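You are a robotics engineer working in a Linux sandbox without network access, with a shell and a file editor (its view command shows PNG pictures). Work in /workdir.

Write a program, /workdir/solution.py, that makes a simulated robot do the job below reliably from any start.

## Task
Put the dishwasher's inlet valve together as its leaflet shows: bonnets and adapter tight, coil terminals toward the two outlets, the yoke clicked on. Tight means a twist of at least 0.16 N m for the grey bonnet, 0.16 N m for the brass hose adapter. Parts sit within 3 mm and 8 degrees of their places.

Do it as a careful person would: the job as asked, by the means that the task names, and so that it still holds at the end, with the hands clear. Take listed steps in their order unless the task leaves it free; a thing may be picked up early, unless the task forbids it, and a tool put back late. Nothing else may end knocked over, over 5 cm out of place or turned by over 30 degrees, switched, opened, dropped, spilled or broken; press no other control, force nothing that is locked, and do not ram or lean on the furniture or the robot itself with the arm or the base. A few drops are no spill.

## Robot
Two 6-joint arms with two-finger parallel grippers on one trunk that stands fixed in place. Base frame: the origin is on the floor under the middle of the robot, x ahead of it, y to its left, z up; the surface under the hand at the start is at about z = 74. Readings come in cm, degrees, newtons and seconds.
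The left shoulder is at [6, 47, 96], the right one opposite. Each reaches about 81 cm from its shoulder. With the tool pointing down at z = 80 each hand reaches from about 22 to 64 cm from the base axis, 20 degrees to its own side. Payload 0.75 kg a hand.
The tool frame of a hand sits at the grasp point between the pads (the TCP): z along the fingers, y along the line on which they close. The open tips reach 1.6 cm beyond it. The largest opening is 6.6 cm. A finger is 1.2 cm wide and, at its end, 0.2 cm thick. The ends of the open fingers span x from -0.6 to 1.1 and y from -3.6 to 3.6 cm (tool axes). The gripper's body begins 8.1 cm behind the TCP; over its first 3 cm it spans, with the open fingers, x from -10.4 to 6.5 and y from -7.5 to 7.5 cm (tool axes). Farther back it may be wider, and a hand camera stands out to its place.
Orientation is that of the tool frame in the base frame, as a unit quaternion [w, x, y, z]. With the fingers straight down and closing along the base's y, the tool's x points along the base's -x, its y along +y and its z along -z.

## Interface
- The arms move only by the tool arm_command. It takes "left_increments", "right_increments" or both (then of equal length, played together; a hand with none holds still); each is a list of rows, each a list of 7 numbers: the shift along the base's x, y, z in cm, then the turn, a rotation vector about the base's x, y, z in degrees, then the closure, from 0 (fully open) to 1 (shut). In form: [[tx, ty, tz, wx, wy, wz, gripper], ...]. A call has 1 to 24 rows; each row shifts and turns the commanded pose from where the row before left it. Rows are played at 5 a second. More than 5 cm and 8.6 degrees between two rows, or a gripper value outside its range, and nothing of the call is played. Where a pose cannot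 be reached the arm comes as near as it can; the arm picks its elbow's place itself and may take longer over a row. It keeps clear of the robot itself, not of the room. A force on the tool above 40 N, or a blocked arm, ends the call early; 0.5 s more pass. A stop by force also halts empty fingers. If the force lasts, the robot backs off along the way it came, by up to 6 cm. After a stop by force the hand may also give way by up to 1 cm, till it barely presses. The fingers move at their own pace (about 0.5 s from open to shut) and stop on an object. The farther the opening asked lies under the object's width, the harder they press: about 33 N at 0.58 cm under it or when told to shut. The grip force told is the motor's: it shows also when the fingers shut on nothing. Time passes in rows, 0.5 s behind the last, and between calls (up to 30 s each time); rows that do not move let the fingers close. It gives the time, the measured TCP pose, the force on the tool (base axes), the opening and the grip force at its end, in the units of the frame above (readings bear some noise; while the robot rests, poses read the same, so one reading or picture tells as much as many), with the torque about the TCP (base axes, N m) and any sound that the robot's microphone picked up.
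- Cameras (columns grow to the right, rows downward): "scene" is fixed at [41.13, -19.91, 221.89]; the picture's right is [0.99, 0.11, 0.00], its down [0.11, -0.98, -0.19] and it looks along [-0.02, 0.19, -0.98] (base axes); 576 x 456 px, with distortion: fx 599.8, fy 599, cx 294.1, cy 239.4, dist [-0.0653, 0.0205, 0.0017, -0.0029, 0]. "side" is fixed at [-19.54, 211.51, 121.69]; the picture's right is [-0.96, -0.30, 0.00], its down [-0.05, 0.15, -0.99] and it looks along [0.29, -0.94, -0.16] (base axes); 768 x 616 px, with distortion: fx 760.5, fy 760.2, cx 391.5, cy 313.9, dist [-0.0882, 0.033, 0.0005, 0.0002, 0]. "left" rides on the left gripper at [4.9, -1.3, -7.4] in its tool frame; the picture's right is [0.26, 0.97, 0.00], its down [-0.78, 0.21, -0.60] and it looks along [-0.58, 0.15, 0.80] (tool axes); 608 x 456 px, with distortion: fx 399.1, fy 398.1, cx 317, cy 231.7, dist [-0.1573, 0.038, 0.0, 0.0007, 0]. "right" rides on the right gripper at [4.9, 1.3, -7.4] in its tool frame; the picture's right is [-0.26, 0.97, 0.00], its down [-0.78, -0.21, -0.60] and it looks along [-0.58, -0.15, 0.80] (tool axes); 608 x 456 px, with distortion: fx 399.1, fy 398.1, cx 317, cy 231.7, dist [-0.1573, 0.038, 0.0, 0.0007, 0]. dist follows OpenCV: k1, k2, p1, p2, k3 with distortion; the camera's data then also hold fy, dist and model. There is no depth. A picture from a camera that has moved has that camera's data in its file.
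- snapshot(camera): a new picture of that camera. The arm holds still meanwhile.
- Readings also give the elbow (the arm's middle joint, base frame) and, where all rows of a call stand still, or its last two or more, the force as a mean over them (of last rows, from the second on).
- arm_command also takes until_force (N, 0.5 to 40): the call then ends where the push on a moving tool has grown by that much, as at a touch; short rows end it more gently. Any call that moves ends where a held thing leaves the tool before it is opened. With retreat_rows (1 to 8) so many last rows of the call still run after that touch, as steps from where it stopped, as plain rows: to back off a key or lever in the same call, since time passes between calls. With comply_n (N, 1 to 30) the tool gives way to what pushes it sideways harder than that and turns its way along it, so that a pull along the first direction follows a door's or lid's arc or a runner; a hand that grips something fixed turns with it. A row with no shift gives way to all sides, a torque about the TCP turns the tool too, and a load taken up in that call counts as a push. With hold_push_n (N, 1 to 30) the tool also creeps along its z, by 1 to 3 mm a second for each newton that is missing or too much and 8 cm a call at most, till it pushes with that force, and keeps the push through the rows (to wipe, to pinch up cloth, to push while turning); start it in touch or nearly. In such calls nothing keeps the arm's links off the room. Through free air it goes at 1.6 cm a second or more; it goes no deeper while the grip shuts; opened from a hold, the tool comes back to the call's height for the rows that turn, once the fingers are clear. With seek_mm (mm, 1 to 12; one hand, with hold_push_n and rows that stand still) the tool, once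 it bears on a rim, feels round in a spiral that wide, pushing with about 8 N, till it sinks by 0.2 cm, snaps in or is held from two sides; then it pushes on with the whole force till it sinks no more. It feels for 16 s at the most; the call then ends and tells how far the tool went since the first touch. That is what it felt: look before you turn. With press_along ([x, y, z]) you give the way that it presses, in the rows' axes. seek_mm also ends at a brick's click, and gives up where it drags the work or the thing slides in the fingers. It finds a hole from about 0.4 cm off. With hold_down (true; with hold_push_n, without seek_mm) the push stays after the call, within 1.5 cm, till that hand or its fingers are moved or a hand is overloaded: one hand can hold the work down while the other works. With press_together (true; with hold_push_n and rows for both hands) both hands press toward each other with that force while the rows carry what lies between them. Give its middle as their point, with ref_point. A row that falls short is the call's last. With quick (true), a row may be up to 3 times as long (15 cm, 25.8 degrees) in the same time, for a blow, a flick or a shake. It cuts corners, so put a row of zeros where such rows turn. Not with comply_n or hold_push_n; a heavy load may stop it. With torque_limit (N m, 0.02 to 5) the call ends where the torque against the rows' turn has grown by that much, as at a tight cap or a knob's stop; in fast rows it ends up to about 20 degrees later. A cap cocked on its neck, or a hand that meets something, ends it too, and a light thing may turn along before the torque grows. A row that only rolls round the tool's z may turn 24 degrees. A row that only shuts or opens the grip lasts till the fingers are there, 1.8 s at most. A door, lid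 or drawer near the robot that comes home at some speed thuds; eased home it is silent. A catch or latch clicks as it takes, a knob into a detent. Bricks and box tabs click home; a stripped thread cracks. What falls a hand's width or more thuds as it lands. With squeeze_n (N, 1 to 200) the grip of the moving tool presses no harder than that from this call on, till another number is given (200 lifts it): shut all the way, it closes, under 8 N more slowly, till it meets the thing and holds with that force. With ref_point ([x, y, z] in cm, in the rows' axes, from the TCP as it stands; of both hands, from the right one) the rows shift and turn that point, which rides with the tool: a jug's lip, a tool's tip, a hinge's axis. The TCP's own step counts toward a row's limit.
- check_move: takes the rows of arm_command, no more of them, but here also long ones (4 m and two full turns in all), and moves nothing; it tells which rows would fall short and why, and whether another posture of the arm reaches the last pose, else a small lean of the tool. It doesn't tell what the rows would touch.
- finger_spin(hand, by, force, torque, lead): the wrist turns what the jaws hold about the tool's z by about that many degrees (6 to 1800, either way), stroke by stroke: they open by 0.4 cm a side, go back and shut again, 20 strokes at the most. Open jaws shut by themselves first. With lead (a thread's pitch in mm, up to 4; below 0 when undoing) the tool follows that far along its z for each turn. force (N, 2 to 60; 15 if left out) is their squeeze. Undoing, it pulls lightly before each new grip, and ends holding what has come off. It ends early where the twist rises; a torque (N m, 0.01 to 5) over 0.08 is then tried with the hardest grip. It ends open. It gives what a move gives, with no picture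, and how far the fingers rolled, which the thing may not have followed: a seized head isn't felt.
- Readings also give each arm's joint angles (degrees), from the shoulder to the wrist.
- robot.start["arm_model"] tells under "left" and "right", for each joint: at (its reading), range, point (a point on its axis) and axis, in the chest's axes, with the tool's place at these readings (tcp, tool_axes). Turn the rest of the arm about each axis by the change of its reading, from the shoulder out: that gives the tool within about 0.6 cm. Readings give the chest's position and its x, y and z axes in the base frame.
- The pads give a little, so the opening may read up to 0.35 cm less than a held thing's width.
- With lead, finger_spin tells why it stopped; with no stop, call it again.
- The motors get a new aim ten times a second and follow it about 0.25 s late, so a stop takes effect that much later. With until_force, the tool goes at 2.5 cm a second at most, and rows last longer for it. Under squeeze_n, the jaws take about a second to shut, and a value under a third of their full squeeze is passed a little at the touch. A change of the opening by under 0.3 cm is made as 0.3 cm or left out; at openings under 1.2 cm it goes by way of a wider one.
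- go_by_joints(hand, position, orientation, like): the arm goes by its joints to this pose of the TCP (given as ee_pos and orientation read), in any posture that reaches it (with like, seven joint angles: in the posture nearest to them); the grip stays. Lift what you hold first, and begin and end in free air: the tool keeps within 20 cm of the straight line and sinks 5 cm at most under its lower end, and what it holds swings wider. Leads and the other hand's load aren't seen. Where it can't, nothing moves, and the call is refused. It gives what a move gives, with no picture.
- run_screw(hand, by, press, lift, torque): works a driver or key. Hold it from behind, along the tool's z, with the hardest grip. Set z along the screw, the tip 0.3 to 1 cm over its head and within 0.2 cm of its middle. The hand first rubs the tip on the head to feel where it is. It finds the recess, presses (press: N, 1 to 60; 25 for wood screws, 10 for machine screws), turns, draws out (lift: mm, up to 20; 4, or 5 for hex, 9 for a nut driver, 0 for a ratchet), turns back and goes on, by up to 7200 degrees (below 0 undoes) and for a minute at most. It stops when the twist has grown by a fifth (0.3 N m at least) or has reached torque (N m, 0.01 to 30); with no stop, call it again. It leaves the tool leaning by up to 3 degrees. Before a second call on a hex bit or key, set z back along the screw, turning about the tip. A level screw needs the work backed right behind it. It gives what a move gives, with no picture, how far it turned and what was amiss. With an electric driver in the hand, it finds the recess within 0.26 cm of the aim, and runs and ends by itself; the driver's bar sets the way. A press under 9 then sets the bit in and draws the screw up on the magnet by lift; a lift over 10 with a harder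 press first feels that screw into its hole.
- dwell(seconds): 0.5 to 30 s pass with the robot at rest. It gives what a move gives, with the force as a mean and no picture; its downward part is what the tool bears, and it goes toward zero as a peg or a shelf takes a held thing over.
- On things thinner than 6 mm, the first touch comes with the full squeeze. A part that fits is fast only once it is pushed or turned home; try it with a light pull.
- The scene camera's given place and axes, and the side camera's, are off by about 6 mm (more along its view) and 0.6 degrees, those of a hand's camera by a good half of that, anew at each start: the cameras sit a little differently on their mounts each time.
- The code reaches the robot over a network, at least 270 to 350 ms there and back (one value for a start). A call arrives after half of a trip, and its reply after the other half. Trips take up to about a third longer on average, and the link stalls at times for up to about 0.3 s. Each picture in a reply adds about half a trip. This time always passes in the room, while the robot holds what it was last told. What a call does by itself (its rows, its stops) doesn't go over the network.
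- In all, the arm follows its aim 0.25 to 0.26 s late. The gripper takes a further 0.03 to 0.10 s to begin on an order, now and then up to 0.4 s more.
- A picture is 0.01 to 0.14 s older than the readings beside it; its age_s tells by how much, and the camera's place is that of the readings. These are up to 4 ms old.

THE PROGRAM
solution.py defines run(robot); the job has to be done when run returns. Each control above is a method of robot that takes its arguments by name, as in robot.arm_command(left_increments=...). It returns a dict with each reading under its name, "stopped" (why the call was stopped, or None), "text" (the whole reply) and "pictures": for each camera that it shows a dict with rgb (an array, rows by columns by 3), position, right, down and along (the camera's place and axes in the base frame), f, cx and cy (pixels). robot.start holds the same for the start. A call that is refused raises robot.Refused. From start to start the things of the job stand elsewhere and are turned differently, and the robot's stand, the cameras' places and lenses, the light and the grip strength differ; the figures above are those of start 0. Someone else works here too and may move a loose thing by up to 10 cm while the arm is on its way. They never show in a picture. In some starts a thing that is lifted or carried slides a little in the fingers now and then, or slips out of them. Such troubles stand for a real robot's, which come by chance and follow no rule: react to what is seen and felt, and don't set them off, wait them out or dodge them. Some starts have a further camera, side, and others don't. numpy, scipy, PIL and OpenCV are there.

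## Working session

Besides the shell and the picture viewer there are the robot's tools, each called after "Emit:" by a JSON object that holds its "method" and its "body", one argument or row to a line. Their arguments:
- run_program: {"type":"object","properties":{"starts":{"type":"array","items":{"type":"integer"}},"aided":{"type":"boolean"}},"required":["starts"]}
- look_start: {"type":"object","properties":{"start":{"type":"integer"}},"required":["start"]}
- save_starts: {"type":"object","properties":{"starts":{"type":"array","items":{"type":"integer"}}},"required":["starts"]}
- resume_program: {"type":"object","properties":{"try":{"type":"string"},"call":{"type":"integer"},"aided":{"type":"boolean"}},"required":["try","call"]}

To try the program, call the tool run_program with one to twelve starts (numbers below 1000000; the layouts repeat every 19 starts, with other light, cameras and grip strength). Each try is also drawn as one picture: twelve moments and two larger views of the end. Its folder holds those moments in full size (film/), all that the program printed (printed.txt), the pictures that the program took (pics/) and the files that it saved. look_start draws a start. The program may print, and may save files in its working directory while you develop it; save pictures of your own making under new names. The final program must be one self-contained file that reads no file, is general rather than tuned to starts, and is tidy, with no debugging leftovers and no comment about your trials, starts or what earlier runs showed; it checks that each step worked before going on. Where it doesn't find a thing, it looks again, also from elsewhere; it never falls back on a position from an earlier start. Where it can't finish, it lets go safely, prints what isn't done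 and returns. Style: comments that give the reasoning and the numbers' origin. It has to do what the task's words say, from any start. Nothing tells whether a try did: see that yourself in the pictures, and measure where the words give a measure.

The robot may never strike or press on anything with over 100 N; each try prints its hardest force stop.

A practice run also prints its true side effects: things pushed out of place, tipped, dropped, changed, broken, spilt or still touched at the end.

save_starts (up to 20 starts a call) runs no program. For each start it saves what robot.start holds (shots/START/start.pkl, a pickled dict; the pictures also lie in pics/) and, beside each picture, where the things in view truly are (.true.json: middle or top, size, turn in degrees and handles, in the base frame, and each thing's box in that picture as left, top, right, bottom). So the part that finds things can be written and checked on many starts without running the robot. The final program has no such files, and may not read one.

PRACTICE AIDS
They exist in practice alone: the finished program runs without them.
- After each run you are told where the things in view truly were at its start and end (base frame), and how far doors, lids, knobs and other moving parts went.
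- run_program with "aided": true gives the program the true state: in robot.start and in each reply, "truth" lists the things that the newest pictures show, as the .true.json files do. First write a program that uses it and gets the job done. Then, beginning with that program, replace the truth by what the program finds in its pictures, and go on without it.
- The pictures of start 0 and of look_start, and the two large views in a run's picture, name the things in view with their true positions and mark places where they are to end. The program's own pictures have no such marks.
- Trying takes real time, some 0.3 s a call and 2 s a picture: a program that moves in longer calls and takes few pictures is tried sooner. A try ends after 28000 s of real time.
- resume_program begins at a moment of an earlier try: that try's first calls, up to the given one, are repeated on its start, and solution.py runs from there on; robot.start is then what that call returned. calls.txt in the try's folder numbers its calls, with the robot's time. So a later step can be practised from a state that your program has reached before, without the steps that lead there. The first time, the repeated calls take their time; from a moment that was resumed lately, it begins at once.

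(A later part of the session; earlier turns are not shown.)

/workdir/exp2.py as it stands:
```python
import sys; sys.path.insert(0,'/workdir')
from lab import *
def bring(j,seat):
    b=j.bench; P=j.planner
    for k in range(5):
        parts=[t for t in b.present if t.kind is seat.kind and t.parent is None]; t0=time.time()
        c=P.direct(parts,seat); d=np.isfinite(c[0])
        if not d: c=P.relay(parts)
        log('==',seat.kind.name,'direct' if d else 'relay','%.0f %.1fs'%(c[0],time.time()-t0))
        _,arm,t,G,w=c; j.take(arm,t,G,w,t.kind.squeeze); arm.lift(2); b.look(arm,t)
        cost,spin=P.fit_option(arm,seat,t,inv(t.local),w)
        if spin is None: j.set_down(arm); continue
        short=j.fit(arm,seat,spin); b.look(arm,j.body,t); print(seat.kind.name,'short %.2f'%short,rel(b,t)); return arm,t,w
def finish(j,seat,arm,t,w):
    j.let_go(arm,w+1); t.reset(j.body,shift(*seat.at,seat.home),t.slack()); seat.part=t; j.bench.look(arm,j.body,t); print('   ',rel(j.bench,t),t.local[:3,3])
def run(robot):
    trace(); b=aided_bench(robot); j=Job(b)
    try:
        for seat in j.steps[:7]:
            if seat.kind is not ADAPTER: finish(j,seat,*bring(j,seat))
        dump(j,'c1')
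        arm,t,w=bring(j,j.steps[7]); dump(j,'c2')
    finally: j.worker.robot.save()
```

```bash
cd /workdir; ls; wc -l src/*.py lab.py exp2.py
```

```text
__pycache__
body.par
build.sh
calib.pkl
dev.py
exp.py
exp2.py
fitbody.py
fitfing.py
fitparts.py
jest.py
kin.py
lab.py
lagan.py
layouts.py
mont.py
offcal.py
pics
pl.py
runs
shapes_dev.py
shots
solution.py
src
start0
t.py
tools.py
v
work.py
   86 src/a_geom.py
  341 src/b_vision.py
   93 src/c_belief.py
   75 src/d_kin.py
  188 src/e_parts.py
  201 src/f_arm.py
  148 src/g_bench.py
  180 src/i_plan.py
  115 src/j_job.py
   86 lab.py
   23 exp2.py
 1536 total
```

```bash
cd /workdir; cat src/a_geom.py src/b_vision.py
```

```text
import functools
import itertools

import cv2
import numpy as np
from scipy.spatial.transform import Rotation

# ----------------------------------------------------------------------------
# Poses are 4 x 4 matrices; lengths are in cm and angles in degrees.
# ----------------------------------------------------------------------------
X, Y, Z = np.eye(3)
inv = np.linalg.inv


def norm(v):
    return float(np.linalg.norm(v))


def unit(v):
    return np.asarray(v, float) / max(norm(v), 1e-9)


def wrap(angle, period=360.0):
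    return (angle + period / 2) % period - period / 2


def rot(vector):
    """Rotation matrix of a rotation vector."""
    return cv2.Rodrigues(np.radians(np.asarray(vector, float)))[0]


def rotvec(matrix):
    return np.degrees(Rotation.from_matrix(matrix[:3, :3]).as_rotvec())


def pose(position=(0, 0, 0), rotation=None):
    result = np.eye(4)
    result[:3, 3] = position
    if rotation is not None:
        result[:3, :3] = rotation
    return result


def shift(x=0.0, y=0.0, z=0.0):
    return pose((x, y, z))


def turn(vector):
    return pose(rotation=rot(vector))


def step(six):
    """The small motion given by a shift and a rotation vector."""
    return pose(six[:3], rot(six[3:]))


def six(motion):
    return np.r_[motion[:3, 3], rotvec(motion)]


def apply(frame, points):
    return np.asarray(points, float) @ frame[:3, :3].T + frame[:3, 3]


def angle_between(a, b):
    return float(np.degrees(np.arctan2(norm(np.cross(a, b)), np.dot(a, b))))


def swing(a, b):
    """The shortest rotation that takes direction a to direction b."""
    return rot(unit(np.cross(a, b)) * angle_between(a, b))


def heading(v):
    return float(np.degrees(np.arctan2(v[1], v[0])))


def toward(angle):
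    return np.array([np.cos(np.radians(angle)), np.sin(np.radians(angle)), 0.0])


def adjoint(frame):
    """The matrix that carries a small motion from a frame's own axes to its parent's."""
    result = np.kron(np.eye(2), frame[:3, :3])
    result[:3, 3:] = np.radians(np.cross(frame[:3, 3], frame[:3, :3].T).T)
    return result


# ----------------------------------------------------------------------------
# Edge models, and how they are matched to a picture
# ----------------------------------------------------------------------------
class Shape:
    """Sampled edges of a thing, with the solids that hide them."""

    SKIN = 0.03  # solids are shrunk by this much, so that they don't hide their own edges

    def __init__(self, spacing=0.25):
        self.spacing = spacing
        self.creases = []  # point, tangent, weight
        self.walls = []    # point on the axis, axis, radius, slope, weight
        self.tubes = []    # foot, axis, length, bore radius, outer radius
        self.blocks = []   # rows of (outward normal, offset)

    def _count(self, length, least):
        return max(least, int(length / self.spacing + 0.5))

    def ring(self, radius, z, at=np.eye(4), weight=1.0):
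        count = self._count(2 * np.pi * radius, 12)
        for a in np.arange(count) * 360 / count:
            out = toward(a)
            self.creases.append(np.r_[apply(at, radius * out + z * Z), at[:3, :3] @ np.cross(Z, out), weight])

    def line(self, a, b, at=np.eye(4), weight=1.0):
        a, b = apply(at, [a, b])
        count = self._count(norm(b - a) / 1.5, 2)
        for s in (np.arange(count) + 0.5) / count:
            self.creases.append(np.r_[a + s * (b - a), unit(b - a), weight])

    def wall(self, r0, z0, r1, z1, at=np.eye(4), weight=1.0):
        """A cone or cylinder, of which the two outlines are seen."""
        count = self._count(z1 - z0, 2)
        for s in (np.arange(count) + 0.5) / count:
            self.walls.append(np.r_[apply(at, (z0 + s * (z1 - z0)) * Z), at[:3, 2],
                                    r0 + s * (r1 - r0), (r1 - r0) / (z1 - z0), weight])

    def tube(self, bore, radius, z0, z1, at=np.eye(4)):
        self.tubes.append(np.r_[apply(at, (z0 + self.SKIN) * Z), at[:3, 2], z1 - z0 - 2 * self.SKIN,
                                bore + self.SKIN if bore else 0.0, radius - self.SKIN])

    def barrel(self, radius, z0, z1, bore=0.0, at=np.eye(4), weight=1.0):
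        self.wall(radius, z0, radius, z1, at, weight)
        self.tube(bore, radius, z0, z1, at)

    def lathe(self, profile, bore=0.0, at=np.eye(4)):
        """A turned solid from rows of (radius, z, weight of the rim there), with a bore right through."""
        for radius, z, weight in profile:
            if weight:
                self.ring(radius, z, at, weight)
        for (r0, z0, _), (r1, z1, _) in zip(profile, profile[1:]):
            if z1 - z0 > 0.25 and r0 == r1:
                self.wall(r0, z0, r1, z1, at)
            if z1 - z0 > 2 * self.SKIN:
                self.tube(bore, min(r0, r1), z0, z1, at)

    def block(self, low, high, at=np.eye(4)):
        normals = np.r_[at[:3, :3].T, -at[:3, :3].T]
        self.blocks.append(np.c_[normals, np.r_[high, np.negative(low)] + normals @ at[:3, 3] - self.SKIN])

    def frustum(self, near, far):
        """A solid between two level rectangles, each given as (x0, x1, y0, y1, z)."""
        corners = np.array([[(r[i], r[j], r[4]) for i, j in ((0, 2), (1, 2), (1, 3), (0, 3))] for r in (near, far)])
        faces = [*corners[:, :3], *([corners[0, i - 1], corners[0, i], corners[1, i]] for i in range(4))]
        rows = []
        for a, b, c in faces:
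            normal = unit(np.cross(b - a, c - a))
            normal *= np.sign(normal @ (a - corners.mean((0, 1))))
            rows.append(np.r_[normal, normal @ a - self.SKIN])
        self.blocks.append(np.array(rows))

    def frame(self, low, high, z, at=np.eye(4), weight=1.0, corner=0.0):
        """The four sides of a level rectangle."""
        for y in (low[1], high[1]):
            self.line((low[0] + corner, y, z), (high[0] - corner, y, z), at, weight)
        for x in (low[0], high[0]):
            self.line((x, low[1] + corner, z), (x, high[1] - corner, z), at, weight)

    def box(self, low, high, weight=1.0, corner=0.0, foot=True):
        """A box; a rounded edge is drawn where its bulge lies, 0.3 radii inside the sharp one."""
        low, high = np.add(low, 0.3 * corner), np.subtract(high, 0.3 * corner)
        self.block(low, high)
        for z in (low[2], high[2])[0 if foot else 1:]:
            self.frame(low, high, z, weight=weight, corner=corner)
        for x in (low[0], high[0]):
            for y in (low[1], high[1]):
                self.line((x, y, low[2] + corner), (x, y, high[2] - corner), weight=weight)

    def done(self):
        self.creases = np.reshape(self.creases, (-1, 7))
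        self.walls = np.reshape(self.walls, (-1, 9))
        self.tubes = np.reshape(self.tubes, (-1, 9))
        self.blocks = np.reshape(self.blocks, (-1, 6, 4))
        return self

    def edges(self, eye):
        """Points, tangents and weights of all edges, for an eye given in the shape's frame."""
        centre, axis, (radius, slope, weight) = self.walls[:, :3], self.walls[:, 3:6], self.walls[:, 6:].T
        height = np.sum((eye - centre) * axis, 1)
        out = eye - centre - height[:, None] * axis
        distance = np.linalg.norm(out, axis=1) + 1e-9
        out /= distance[:, None]
        cos = (radius + slope * height) / distance
        sin = np.sqrt(np.clip(1 - cos ** 2, 0, 1))
        rows = [self.creases]
        for side in (-1, 1):
            spoke = cos[:, None] * out + side * sin[:, None] * np.cross(axis, out)
            rows.append(np.c_[centre + radius[:, None] * spoke, axis + slope[:, None] * spoke, weight * (sin > 0)])
        rows = np.concatenate(rows)
        return rows[:, :3], rows[:, 3:6], rows[:, 6]

    def distance(self, points):
        """How far each point is from the solids (below 0: within one)."""
        result = np.full(len(points), np.inf)
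        if len(self.tubes):
            axis, (length, bore, radius) = self.tubes[:, 3:6], self.tubes[:, 6:].T
            out = points[:, None] - self.tubes[:, :3]
            z = np.sum(out * axis, 2)
            r = np.sqrt(np.maximum(np.sum(out * out, 2) - z * z, 0))
            gaps = np.stack([np.maximum(r - radius, np.where(bore > 0, bore - r, -np.inf)),
                             np.maximum(-z, z - length)], -1)
            result = self._beyond(gaps)
        if len(self.blocks):
            gaps = np.einsum("pk,bfk->pbf", points, self.blocks[..., :3]) - self.blocks[..., 3]
            result = np.minimum(result, self._beyond(gaps))
        return result - self.SKIN

    @staticmethod
    def _beyond(gaps):
        return (np.linalg.norm(gaps.clip(min=0), axis=2) + gaps.max(2).clip(max=0)).min(1)

    def hides(self, eye, points):
        """Which of the points lie behind or within one of the solids."""
        rays = points - eye
        hidden = np.zeros(len(points), bool)
        if len(self.tubes):
            axis, (length, bore, radius) = self.tubes[:, 3:6], self.tubes[:, 6:].T
            start = eye - self.tubes[:, :3]
            z0, dz = np.sum(start * axis, 1), rays @ axis.T + 1e-9
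            a = np.sum(rays ** 2, 1)[:, None] - dz ** 2 + 1e-9
            b = (rays @ start.T - z0 * dz) / a
            c = b * b - (np.sum(start ** 2, 1) - z0 ** 2) / a
            outer, inner = (np.sqrt(np.maximum(c + r ** 2 / a, 0)) for r in (radius, bore))
            enter = np.maximum(np.maximum(np.minimum(-z0 / dz, (length - z0) / dz), -b - outer), 0)
            leave = np.minimum(np.minimum(np.maximum(-z0 / dz, (length - z0) / dz), outer - b), 1)
            hidden |= np.any((leave > enter + 1e-6) & ((enter < -b - inner) | (leave > inner - b)), 1)
        if len(self.blocks):
            normals = self.blocks[..., :3]
            speed = (rays @ normals.reshape(-1, 3).T).reshape(len(points), -1, 6) + 1e-9
            cut = (self.blocks[..., 3] - normals @ eye) / speed
            hidden |= np.any(np.where(speed > 0, cut, 1).min(2).clip(max=1)
                             > np.where(speed < 0, cut, 0).max(2).clip(min=0), 1)
        return hidden


class Picture:
    """A camera picture with its lens and its gradients."""

    def __init__(self, data):
        self.rgb = np.ascontiguousarray(data["rgb"])
        self.height, self.width = self.rgb.shape[:2]
        self.focal = np.array([data["f"], data.get("fy", data["f"])])
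        self.centre = np.array([data["cx"], data["cy"]])
        self.dist = np.array(data.get("dist", np.zeros(5)), float)
        self.given = pose(data["position"], Rotation.from_matrix(
            np.c_[data["right"], data["down"], data["along"]]).as_matrix())
        # Brightness and two colour differences; shadows leave no edge in the latter, so they count more.
        mix = np.array([[0.33, 0.34, 0.33], [0.8, -0.8, 0.0], [0.4, 0.4, -0.8]], np.float32)
        self.planes = cv2.GaussianBlur(cv2.transform(self.rgb.astype(np.float32), mix), (0, 0), 0.7)
        self.planes[..., 1:] = cv2.GaussianBlur(self.planes[..., 1:], (0, 0), 0.7)
        self.du = cv2.Scharr(self.planes, -1, 1, 0, scale=1 / 32)
        self.dv = cv2.Scharr(self.planes, -1, 0, 1, scale=1 / 32)
        # Most of a picture is plain, so the median gradient measures the grain.
        self.grain = float(np.median(np.linalg.norm(self.du[::3, ::3], axis=2))) + 0.15
        self.maps = None

    def project(self, points):
        """Pixels of points given in the camera's frame."""
        points = np.asarray(points, float)
        xy = np.clip(points[..., :2] / np.maximum(points[..., 2:], 0.1), -1.5, 1.5)
        x, y = xy[..., 0], xy[..., 1]
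        k1, k2, p1, p2, k3 = self.dist
        r2 = x * x + y * y
        scale = 1 + r2 * (k1 + r2 * (k2 + r2 * k3))
        return self.centre + self.focal * np.stack([x * scale + 2 * p1 * x * y + p2 * (r2 + 2 * x * x),
                                                    y * scale + 2 * p2 * x * y + p1 * (r2 + 2 * y * y)], -1)

    def rays(self, pixels):
        pixels = np.asarray(pixels, float)
        rays = np.concatenate([(pixels - self.centre) / self.focal, np.ones(pixels.shape[:-1] + (1,))], -1)
        for _ in range(10):
            rays[..., :2] += (pixels - self.project(rays)) / self.focal
        return rays

    def inside(self, pixels, margin=3):
        return np.all((pixels > margin) & (pixels < (self.width - 1 - margin, self.height - 1 - margin)), -1)

    @staticmethod
    def sample(image, pixels):
        return cv2.remap(image, pixels.astype(np.float32), None, cv2.INTER_LINEAR, borderMode=cv2.BORDER_REPLICATE)

    def strength(self, pixels, normals):
        """How strong an edge with the given normal is at each pixel (one row of pixels to a normal)."""
        along = normals[:, None, ::-1] * (1, -1)
        du, dv = (sum(self.sample(g, pixels + k * along) for k in (-1.2, 0, 1.2)) / 3 for g in (self.du, self.dv))
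        nu, nv = normals[:, None, :1], normals[:, None, 1:]
        across, askew = np.sum((du * nu + dv * nv) ** 2, 2), np.sum((du * nv - dv * nu) ** 2, 2)
        return np.sqrt(np.maximum(across - 2 * askew, 0)) / self.grain

    def nearest_edges(self, pixels, normals, reach):
        """For each pixel the offset along its normal to the likeliest edge, and that edge's quality (0 to 1)."""
        pitch = 0.5 if reach < 5 else 1.0
        offsets = np.arange(-reach - pitch, reach + 1.5 * pitch, pitch)
        s = self.strength(pixels[:, None] + offsets[:, None] * normals[:, None], normals)
        before, here, after = s[:, :-2], s[:, 1:-1], s[:, 2:]
        merit = ((here > before) & (here >= after)) * np.sqrt(np.clip(here - 2, 0, 30))
        merit *= np.exp(-(offsets[1:-1] / reach) ** 2)
        rows, best = np.arange(len(s)), merit.argmax(1)
        before, here, after = before[rows, best], here[rows, best], after[rows, best]
        fine = (after - before) / np.maximum(4 * here - 2 * before - 2 * after, 1e-6)
        return offsets[best + 1] + pitch * fine.clip(-1, 1), (merit[rows, best] > 0) * np.clip((here - 2) / 4, 0, 1)

    def edge_maps(self):
        """For each of eight normal directions, how near to a clear edge of that direction each pixel is."""
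        if self.maps is None:
            uu, uv, vv = (np.sum(a * b, 2) for a, b in ((self.du, self.du), (self.du, self.dv), (self.dv, self.dv)))
            self.maps = []
            for angle in np.arange(8) * 22.5:
                c, s, _ = toward(angle)
                across = np.float32(c * c) * uu + np.float32(2 * c * s) * uv + np.float32(s * s) * vv
                level = np.sqrt(np.maximum(across - 5 * (uu + vv - across), 0)) / self.grain
                level = cv2.dilate(np.clip(level / 4 - 0.5, 0, 1), np.ones((3, 3)))
                self.maps.append(cv2.GaussianBlur(level, (0, 0), 1.0))
        return self.maps

    def best_shifts(self, pixels, normals, weights, reach):
        """The mean match of an outline for each shift of up to `reach` pixels (rows, columns)."""
        maps = [np.pad(m, reach) for m in self.edge_maps()]
        bins = np.round(np.arctan2(normals[:, 1], normals[:, 0]) * 8 / np.pi).astype(int) % 8
        total = np.zeros((2 * reach + 1,) * 2, np.float32)
        for (u, v), k, weight in zip(np.round(pixels).astype(int), bins, weights):
            total += np.float32(weight) * maps[k][v:v + 2 * reach + 1, u:u + 2 * reach + 1]
        return total / max(weights.sum(), 1e-6)

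    def outline(self, shape, place, others=(), blind=None):
        """The visible edge points of a shape at `place` in the camera's frame.

        `others` lists (shape, place) of what may stand in front. Returns the points' indices, the points
        in the shape's frame, their pixels, their normals in the picture and their weights.
        """
        eye = inv(place)[:3, 3]
        points, tangents, weights = shape.edges(eye)
        seen = apply(place, points)
        pixels = self.project(seen)
        keep = np.flatnonzero(self.inside(pixels) & (seen[:, 2] > 1) & (weights > 0))
        if blind is not None:
            keep = keep[~blind[pixels[keep, 1].astype(int), pixels[keep, 0].astype(int)]]
        for other, other_place in [(shape, place), *others]:
            if len(keep):
                back = inv(other_place)
                keep = keep[~other.hides(back[:3, 3], apply(back, seen[keep]))]
        along = self.project(seen[keep] + 0.01 * tangents[keep] @ place[:3, :3].T) - pixels[keep]
        normals = along[:, ::-1] * (1, -1) / (np.linalg.norm(along, axis=1, keepdims=True) + 1e-9)
        return keep, points[keep], pixels[keep], normals, weights[keep]

    def slopes(self, place, points, normals):
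        """Pixels moved along the normals for each cm and degree that the shape moves in its own frame."""
        seen = apply(place, points)
        base = self.project(seen)
        by_shift = np.stack([np.sum((self.project(seen + 0.01 * axis) - base) * normals, 1) * 100
                             for axis in place[:3, :3].T], 1)
        return np.c_[by_shift, np.radians(np.cross(points, by_shift))]


def robust(residuals, scale):
    """Tukey's weights."""
    return np.clip(1 - (residuals / scale) ** 2, 0, 1) ** 2


def rough_match(picture, shape, place, cov, others):
    """The likeliest change of a place that is too vague for the nearest edges to be the right ones.

    The outline is slid about as a whole, for a few values of what else changes it most (as a rule its turn).
    """
    _, points, _, normals, _ = picture.outline(shape, place, others)
    middle = np.tile(points.mean(0), (2, 1))
    gain, slopes = picture.slopes(place, middle, np.eye(2)), picture.slopes(place, points, normals)
    scatter = gain @ cov @ gain.T + np.eye(2)
    by_shift = cov @ gain.T @ inv(scatter)
    remaining = cov - by_shift @ gain @ cov
    root = np.linalg.cholesky(remaining + 1e-8 * np.eye(6))
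    _, sizes, modes = np.linalg.svd(slopes @ root, full_matrices=False)
    mode, count = root @ modes[0], min(int(1.2 * sizes[0] / np.sqrt(len(points))), 7)
    reach = int(min(3 * np.sqrt(scatter.diagonal().max()) + 2, 90))
    shifts = np.stack(np.meshgrid(*[np.arange(-reach, reach + 1)] * 2), -1)
    unlikely = np.sum(shifts @ inv(scatter) * shifts, 2)
    best = (-np.inf, np.zeros(6), np.zeros(2))
    for sigmas in np.arange(-count, count + 1) * 2.5 / (count + 0.5):
        _, _, pixels, normals, weights = picture.outline(shape, place @ step(sigmas * mode), others)
        merit = picture.best_shifts(pixels, normals, weights, reach) - 0.006 * (unlikely + sigmas ** 2)
        if merit.max() > best[0]:
            best = (merit.max(), sigmas * mode, shifts.reshape(-1, 2)[merit.argmax()])
    _, change, moved = best
    aim = picture.project(apply(place @ step(change), middle[0])) + moved
    for _ in range(3):
        change = change + by_shift @ (aim - picture.project(apply(place @ step(change), middle[0])))
    return change


def match(picture, shape, place, cov, others=()):
    """Fits a shape to a picture, from a first guess of its place in the camera's frame with covariance `cov`.

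    Returns the place, its information matrix, the share of the outline that lies on edges, and the share
    of the outline that is in view.
    """
    free = picture.outline(shape, place)[4].sum()
    _, points, pixels, normals, weights = picture.outline(shape, place, others)
    if len(points) < 8:
        return place, np.zeros((6, 6)), 0.0, 0.0
    slopes = picture.slopes(place, points, normals)
    doubt = np.sqrt(np.sum(slopes @ cov * slopes, 1))
    change = rough_match(picture, shape, place, cov, others) if doubt.max() > 2 else np.zeros(6)
    for reach in [r for r in (8, 6, 4.5, 3.5) if r < doubt.max()] + [2.5, 2, 2]:
        here = place @ step(change)
        _, points, pixels, normals, weights = picture.outline(shape, here, others)
        if len(points) < 8:
            return place, np.zeros((6, 6)), 0.0, 0.0
        offsets, quality = picture.nearest_edges(pixels, normals, reach)
        slopes = picture.slopes(here, points, normals)
        wanted = offsets + slopes @ change
        for scale in (1.5, 1.0, 0.7, 0.6):
            # An edge is good to a third of the reach, or 0.7 pixels in the last rounds.
            trust = weights * quality * robust(wanted - slopes @ change, scale * reach) / (reach / 3) ** 2
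            information = slopes.T @ (slopes * trust[:, None])
            change = cov @ np.linalg.solve(np.eye(6) + information @ cov, slopes.T @ (trust * wanted))
    support = np.sum(weights * quality * robust(wanted - slopes @ change, 2.0)) / weights.sum()
    # Errors of the model and of shading are shared by neighbouring points: count them as 20 at the most.
    information *= min(1.0, 20 / max(support * weights.sum(), 1))
    return place @ step(change), information, float(support), float(weights.sum() / max(free, 1e-6))
```

```bash
cd /workdir; cat src/c_belief.py src/d_kin.py src/e_parts.py
```

```text
# ----------------------------------------------------------------------------
# One Kalman filter holds the errors of both arms and the poses of all things.
# Each picture thus calibrates the arm while it places the things in view.
# ----------------------------------------------------------------------------
class Belief:
    def __init__(self):
        self.links = []
        self.cov = np.zeros((0, 0))

    def add(self, link, sigma):
        """Makes room for a link's six unknowns and returns their place in the state."""
        self.links.append(link)
        self.cov = np.pad(self.cov, (0, 6))
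        self.cov[-6:, -6:] = np.diag(np.square(sigma))
        return slice(len(self.cov) - 6, len(self.cov))

    def relation(self, link, reference):
        """A link's pose in the reference's frame (None: the base frame), and its slopes by the state."""
        place, slopes = link.chain()
        if reference is not None:
            origin, origin_slopes = reference.chain()
            place = inv(origin) @ place
            slopes = slopes - adjoint(inv(place)) @ origin_slopes
        return place, slopes

    def spread(self, link, reference):
        slopes = self.relation(link, reference)[1]
        return slopes @ self.cov @ slopes.T

    def surprise(self, link, reference, measured, information):
        """By how many standard deviations a measured pose differs from the expected one."""
        place, slopes = self.relation(link, reference)
        error = six(inv(place) @ measured)
        weight = np.linalg.solve(np.eye(6) + information @ slopes @ self.cov @ slopes.T, information)
        return float(np.sqrt(abs(error @ weight @ error)))

    def update(self, link, reference, measured, information):
        place, slopes = self.relation(link, reference)
        cross = self.cov @ slopes.T
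        gain = cross @ np.linalg.solve(np.eye(6) + information @ slopes @ cross, information)
        change = gain @ six(inv(place) @ measured)
        self.cov -= gain @ cross.T
        self.cov = (self.cov + self.cov.T) / 2
        for each in self.links:
            each.correct(change[each.index])


class Link:
    """An uncertain pose, fixed to a parent link or (None) to the base frame."""

    def __init__(self, belief, parent, local, sigma):
        self.belief, self.parent, self.local = belief, parent, local
        self.index = belief.add(self, sigma)

    def correct(self, change):
        self.local = self.local @ step(change)

    def parent_chain(self):
        return self.parent.chain() if self.parent else (np.eye(4), np.zeros((6, len(self.belief.cov))))

    def chain(self):
        """The pose in the base frame, and how it moves in its own axes with each number of the state."""
        origin, slopes = self.parent_chain()
        slopes = adjoint(inv(self.local)) @ slopes
        slopes[:, self.index] += np.eye(6)
        return origin @ self.local, slopes

    @property
    def pose(self):
        return self.parent.pose @ self.local if self.parent else self.local

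    def attach(self, parent):
        """Hands the link over to another parent without moving it."""
        self.local, slopes = self.belief.relation(self, parent)
        self.parent = parent
        cov = self.belief.cov
        cov[self.index] = slopes @ cov
        cov[:, self.index] = cov @ slopes.T

    def in_own_axes(self, sigma):
        """The covariance of errors that are given along the parent's axes."""
        axes = adjoint(pose(rotation=self.local[:3, :3].T))
        return axes @ np.diag(np.square(sigma)) @ axes.T

    def loosen(self, sigma):
        self.belief.cov[self.index, self.index] += self.in_own_axes(sigma)

    def reset(self, parent, local, sigma):
        self.parent, self.local = parent, local
        self.belief.cov[self.index] = self.belief.cov[:, self.index] = 0
        self.loosen(sigma)


# ----------------------------------------------------------------------------
# The arms. Lengths and ranges are those of the robot's arm_model; joints are
# waist, shoulder, elbow, forearm roll, wrist pitch and hand roll.
# ----------------------------------------------------------------------------
UPPER_ARM, FOREARM, HAND = np.array([5.955, 0.0, 30.0]), 30.0, 19.97
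JOINT_AXES = (Z, Y, Y, Z, Y, Z)
JOINT_LINKS = (shift(), pose(UPPER_ARM), shift(z=FOREARM), shift(), shift(), shift(z=HAND))
# Inside the stops; the elbow and the wrist pitch also stay clear of straight, where Cartesian rows get stuck.
JOINT_LOW = np.array([-170, -95, 26, -165, 12, -168])
JOINT_HIGH = np.array([170, 68, 165, 165, 123, 168])


def joint_frames(shoulder, joints):
    """The frame behind each joint and, last, the tool's."""
    frames, frame = [], pose(shoulder)
    for angle, axis, link in zip(joints, JOINT_AXES, JOINT_LINKS):
        frames.append(frame @ turn(angle * axis))
        frame = frames[-1] @ link
    return frames + [frame]


def joint_angles(shoulder, tools):
    """Inverse kinematics (elbow up) of one tool pose or a stack; out of reach, the elbow comes out straight."""
    wrist = tools[..., :3, 3] - HAND * tools[..., :3, 2] - shoulder
    reach, upper = np.linalg.norm(wrist, axis=-1), norm(UPPER_ARM)
    waist = np.arctan2(wrist[..., 1], wrist[..., 0])
    chord = np.arccos(wrist[..., 2] / reach)
    at_shoulder, at_wrist = (np.arccos(np.clip((a * a + reach ** 2 - b * b) / (2 * a * reach), -1, 1))
                             for a, b in ((upper, FOREARM), (FOREARM, upper)))
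    lift, slope = chord - at_shoulder - np.arctan2(UPPER_ARM[0], UPPER_ARM[2]), chord + at_wrist
    side = np.stack([-np.sin(waist), np.cos(waist), 0 * waist], -1)
    along = np.stack([np.cos(waist) * np.sin(slope), np.sin(waist) * np.sin(slope), np.cos(slope)], -1)
    m = np.stack([np.cross(side, along), side, along], -2) @ tools[..., :3, :3]
    return np.degrees(np.stack([waist, lift, slope - lift, np.arctan2(m[..., 1, 2], m[..., 0, 2]),
                                np.arccos(m[..., 2, 2].clip(-1, 1)), np.arctan2(m[..., 2, 1], -m[..., 2, 0])], -1))


def joint_room(joints):
    """Degrees left to the nearest limit."""
    return np.minimum(joints - JOINT_LOW, JOINT_HIGH - joints).min(-1)


class Tool:
    """Where the fingers truly are: the read joint angles plus unknown offsets, on a base that is a little off."""

    def __init__(self, belief, shoulder):
        self.base = Link(belief, None, pose(shoulder), (0.8, 0.8, 0.8, 0.5, 0.5, 0.5))
        # The fingertips lie 2 to 6 degrees off the readings, and most of that arises in the wrist.
        self.index = belief.add(self, (0.7, 0.7, 0.7, 4, 4, 4))
        self.offsets = np.zeros(6)
        self.joints = np.zeros(6)

    def correct(self, change):
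        self.offsets += change

    def frames(self, joints):
        return [self.base.local @ frame for frame in joint_frames((0, 0, 0), joints + self.offsets)]

    def joints_for(self, tools):
        """The joint readings at which the tool truly has the given pose (or stack of poses)."""
        return joint_angles(0, inv(self.base.local) @ tools) - self.offsets

    @property
    def pose(self):
        return self.frames(self.joints)[-1]

    def chain(self):
        base, slopes = self.base.chain()
        *frames, tool = self.frames(self.joints)
        back = inv(tool)
        slopes = adjoint(back @ base) @ slopes
        slopes[:, self.index] = np.stack([adjoint(back @ f)[:, 3:] @ a for f, a in zip(frames, JOINT_AXES)], 1)
        return tool, slopes


# ----------------------------------------------------------------------------
# The parts, as measured in calibrated hand-camera pictures. A part's frame has
# its origin under its middle and z up as it stands in the valve. The body's
# origin lies between the two seats, with the outlets toward -y.
# ----------------------------------------------------------------------------
INLET, SEATS = (0.0, 5.4), ((-3.0, 0.0), (3.0, 0.0))
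PLATE_TOP, SEAT_FLOOR, SEAT_RIM, INLET_RIM = 0.3, 2.83, 3.4, 5.0


def body_shape():
    s = Shape()
    s.block((-6.2, -2.6, 0), (6.2, 7.4, PLATE_TOP))
    s.frame((-6.2, -2.6), (6.2, 7.4), PLATE_TOP)
    s.block((-3, -1.07, 0), (3, 1.07, 1.86))
    s.block((-0.97, 0, 0), (0.97, 5.4, 1.87))
    for side, seat in zip((-1, 1), SEATS):
        for y in (-1.4, 6.0):
            s.ring(0.275, PLATE_TOP, shift(5.2 * side, y))
        s.line((-3, 1.07 * side, 1.86), (3, 1.07 * side, 1.86), weight=0.5)
        s.line((0.97 * side, 1.07, 1.87), (0.97 * side, 5.4, 1.87), weight=0.5)
        at = shift(*seat)
        s.lathe([(1.79, PLATE_TOP, 1), (1.79, 2.2, 0), (1.6, SEAT_FLOOR, 0)], at=at)
        s.tube(1.28, 1.6, SEAT_FLOOR - 0.1, SEAT_RIM, at)
        s.wall(1.72, 2.5, 1.72, 3.3, at)
        s.ring(1.6, SEAT_RIM, at)
        s.ring(1.28, SEAT_RIM, at)
        s.ring(0.385, SEAT_FLOOR, at, weight=2)
        s.lathe([(0.6, 1.8, 0), (0.6, 3.4, 0), (0.55, 4.4, 0), (0.5, 4.71, 1)], at=at @ shift(z=1.23) @ turn(90 * X))
    at = shift(*INLET)
    s.lathe([(1.44, PLATE_TOP, 1), (1.44, 2.5, 0)], at=at)
    s.tube(1.01, 1.26, 2.4, INLET_RIM, at)
    s.wall(1.33, 3.8, 1.33, 4.9, at)
    s.ring(1.26, INLET_RIM, at)
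    s.ring(1.01, INLET_RIM, at)
    return s.done()


def restrictor_shape():
    s = Shape(0.15)
    s.lathe([(0.95, 0.08, 1), (0.95, 1.21, 1)])
    s.ring(0.235, 1.31, weight=2)
    return s.done()


def strainer_shape():
    s = Shape(0.15)
    s.lathe([(0.96, 0.08, 1), (0.96, 2.0, 1)])
    s.ring(0.735, 2.0)
    return s.done()


def adapter_shape():
    s = Shape(0.2)
    s.lathe([(1.72, 0.1, 1), (1.72, 2.13, 0.5)], bore=1.36)
    s.lathe([(1.55, 1.9, 0), (1.55, 2.15, 0), (1.55, 2.5, 1), (0.69, 2.9, 0), (0.69, 3.85, 0.5)])
    s.ring(0.55, 3.85)
    s.ring(1.36, 0.0)
    return s.done()


def diaphragm_shape():
    s = Shape(0.15)
    s.lathe([(1.2, 0.1, 0), (1.2, 0.15, 1), (1.2, 0.2, 0)])
    s.tube(0, 1.1, 0, 0.3)
    s.tube(0, 0.94, 0, 0.6)
    s.lathe([(0.945, 0.4, 1), (0.945, 1.6, 1)], bore=0.66)
    s.ring(0.66, 1.6)
    return s.done()


def plunger_shape():
    s = Shape(0.15)
    s.lathe([(0.595, 0.08, 0.5), (0.595, 3.15, 0.3), (0.33, 3.2, 0), (0.33, 3.92, 2)])
    return s.done()


def bonnet_shape():
    s = Shape(0.2)
    s.lathe([(2.13, 0.05, 1), (2.13, 1.95, 1)], bore=1.73)
    s.ring(1.73, 0.0)
    s.tube(0.7, 2.13, 1.3, 1.95)
    s.lathe([(0.955, 2.0, 0.3), (0.955, 5.9, 1)])
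    return s.done()


def coil_shape():
    s = Shape(0.2)
    s.box((-1.82, -1.82, 0), (1.82, 1.82, 3), corner=0.16)
    s.box((-1.11, -2.34, 1.3), (1.11, -1.7, 2.6), 0.5, 0.16)
    s.block((-0.6, -3.3, 1.69), (0.6, -2.3, 2.29))
    for side in (-1, 1):
        s.ring(1.035, 1.5 + 1.5 * side)
        for z in (1.69, 2.29):
            s.line((0.58 * side, -2.34, z), (0.58 * side, -3.3, z))
        for y in (-1.1, 1.1):
            s.line((1.81 * side, y, 0.1), (1.81 * side, y, 2.9))
    return s.done()


def yoke_shape():
    s = Shape(0.2)
    s.box((-4.72, -1.5, 0), (4.72, 1.5, 0.78), corner=0.05)
    s.box((-1.09, -0.97, 0.78), (1.09, 0.97, 1.95), 0.5, 0.15, foot=False)
    for seat in SEATS:
        s.ring(1.02, 0.78, shift(*seat))
        s.ring(1.02, 0.0, shift(*seat))
    return s.done()


def block_shape():
    s = Shape(0.3)
    s.box((-4.03, -1.82, 0), (4.03, 1.82, 1.62), corner=0.1)
    for x in (-2.2, 2.2):
        s.ring(0.68, 1.62, shift(x))
    return s.done()


class Kind:
    """A kind of part.

    grips: where the fingers may take it, as (point, closing axis or None for any radius, width); the first
    is the one for fitting it. rests: how else than upright it can lie, as (rotation vector, moves to right it).
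    turns: how many turns about z look alike. lean: the tilt from which it safely rocks back upright when let go
    (half of what tips it). squeeze: newtons, light for thin plastic and rubber.
    """

    def __init__(self, name, shape, grips=(), rests=(), turns=1, lean=0, squeeze=25, screws=False):
        self.name, self.shape, self.grips = name, shape, grips
        self.lean, self.squeeze, self.screws = lean, squeeze, screws
        self.round = turns > 2
        self.spins = np.array([turn(360 / turns * k * Z) for k in range(turns)])
        self.points = shape.creases[:, :3]
        self.middle = (self.points.min(0) + self.points.max(0)) / 2
        self.size = np.linalg.norm(self.points, axis=1).max()
        self.rests = [(self.standing(turn(vector)), moves) for vector, moves in [(0 * Z, 0), *rests]]

    def standing(self, tilt):
        """The part at a tilt, with its middle over the origin and its lowest point at z = 0."""
        tilted = tilt @ pose(-self.middle)
        return shift(z=-min(apply(tilted, self.points)[:, 2].min(), tilted[2, 3])) @ tilted


def round_kind(name, shape, grips, rests, **traits):
    return Kind(name, shape, [((0, 0, z), None, width) for z, width in grips],
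                [(tilt * Y, 1 + (tilt == 180)) for tilt in rests], 24, **traits)


def coil_kind(name):
    return Kind(name, coil_shape(), [((0, 0, 2.0), X, 3.62), ((0, 1.2, 1.5), Z, 3.0)],
                [(-90 * X, 1), (180 * X, 2), (90 * Y, 2), (-90 * Y, 2)], lean=15)


BODY = Kind("valve body", body_shape(), [((*INLET, 4.0), toward(a), 2.66) for a in (90, 45, 135, 0)], squeeze=200)
RESTRICTOR = round_kind("restrictor", restrictor_shape(), [(0.95, 1.9), (0.65, 1.9)], (90, 180), lean=20, squeeze=12)
STRAINER = round_kind("strainer", strainer_shape(), [(1.55, 1.92), (1.0, 1.92)], (90, 180), lean=15, squeeze=12)
ADAPTER = round_kind("adapter", adapter_shape(), [(1.4, 3.44)], (90,), lean=15, screws=True)
DIAPHRAGM = round_kind("diaphragm", diaphragm_shape(), [(1.2, 1.89)], (100, 180), lean=20, squeeze=12)
PLUNGER = round_kind("plunger", plunger_shape(), [(2.4, 1.19), (1.6, 1.19)], (90,), squeeze=15)
BONNET = round_kind("bonnet", bonnet_shape(), [(4.3, 1.91), (3.3, 1.91), (1.1, 4.26)], (107,), lean=20, screws=True)
BLUE_COIL, ORANGE_COIL = coil_kind("blue coil"), coil_kind("orange coil")
YOKE = Kind("yoke", yoke_shape(), [((0, 0, 1.5), Y, 1.94), ((0, 0, 1.5), X, 2.18)], [(180 * X, 2), (90 * X, 1)], 2, 15)
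BLOCK = Kind("plunger block", block_shape(), turns=2)


class Seat:
    """A part's place in the valve. Heights are those of the part's underside over the table.

    gates: the heights just above each edge that it has to pass, where the hand takes aim. mouth: the last of
    these edges. free: where it is let go. home: where it ends.
    """

    def __init__(self, kind, at, gates, mouth, free, home):
        self.kind, self.at, self.gates, self.mouth, self.free, self.home = kind, at, gates, mouth, free, home
        self.part = None


def leaflet_steps():
    """The steps in the leaflet's order. Seen from the outlets, it has the blue coil on the left."""
    return [Seat(RESTRICTOR, INLET, [5.35], INLET_RIM, 4.55, 2.6),
            Seat(STRAINER, INLET, [5.35], INLET_RIM, 4.15, 3.9),
            Seat(ADAPTER, INLET, [6.3], 5.2, 4.75, 4.0),
            *(Seat(DIAPHRAGM, at, [3.75], SEAT_RIM, 2.9, 2.8) for at in SEATS),
            *(Seat(PLUNGER, at, [4.8], 4.4, 3.65, 3.6) for at in SEATS),
            *(Seat(BONNET, at, [8.0, 5.8], 3.8, 3.1, 2.3) for at in SEATS),
            *(Seat(kind, at, [8.65], 8.2, 4.5, 4.3) for kind, at in zip((BLUE_COIL, ORANGE_COIL), SEATS)),
            Seat(YOKE, (0.0, 0.0), [8.65], 8.2, 7.4, 7.3)]
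```

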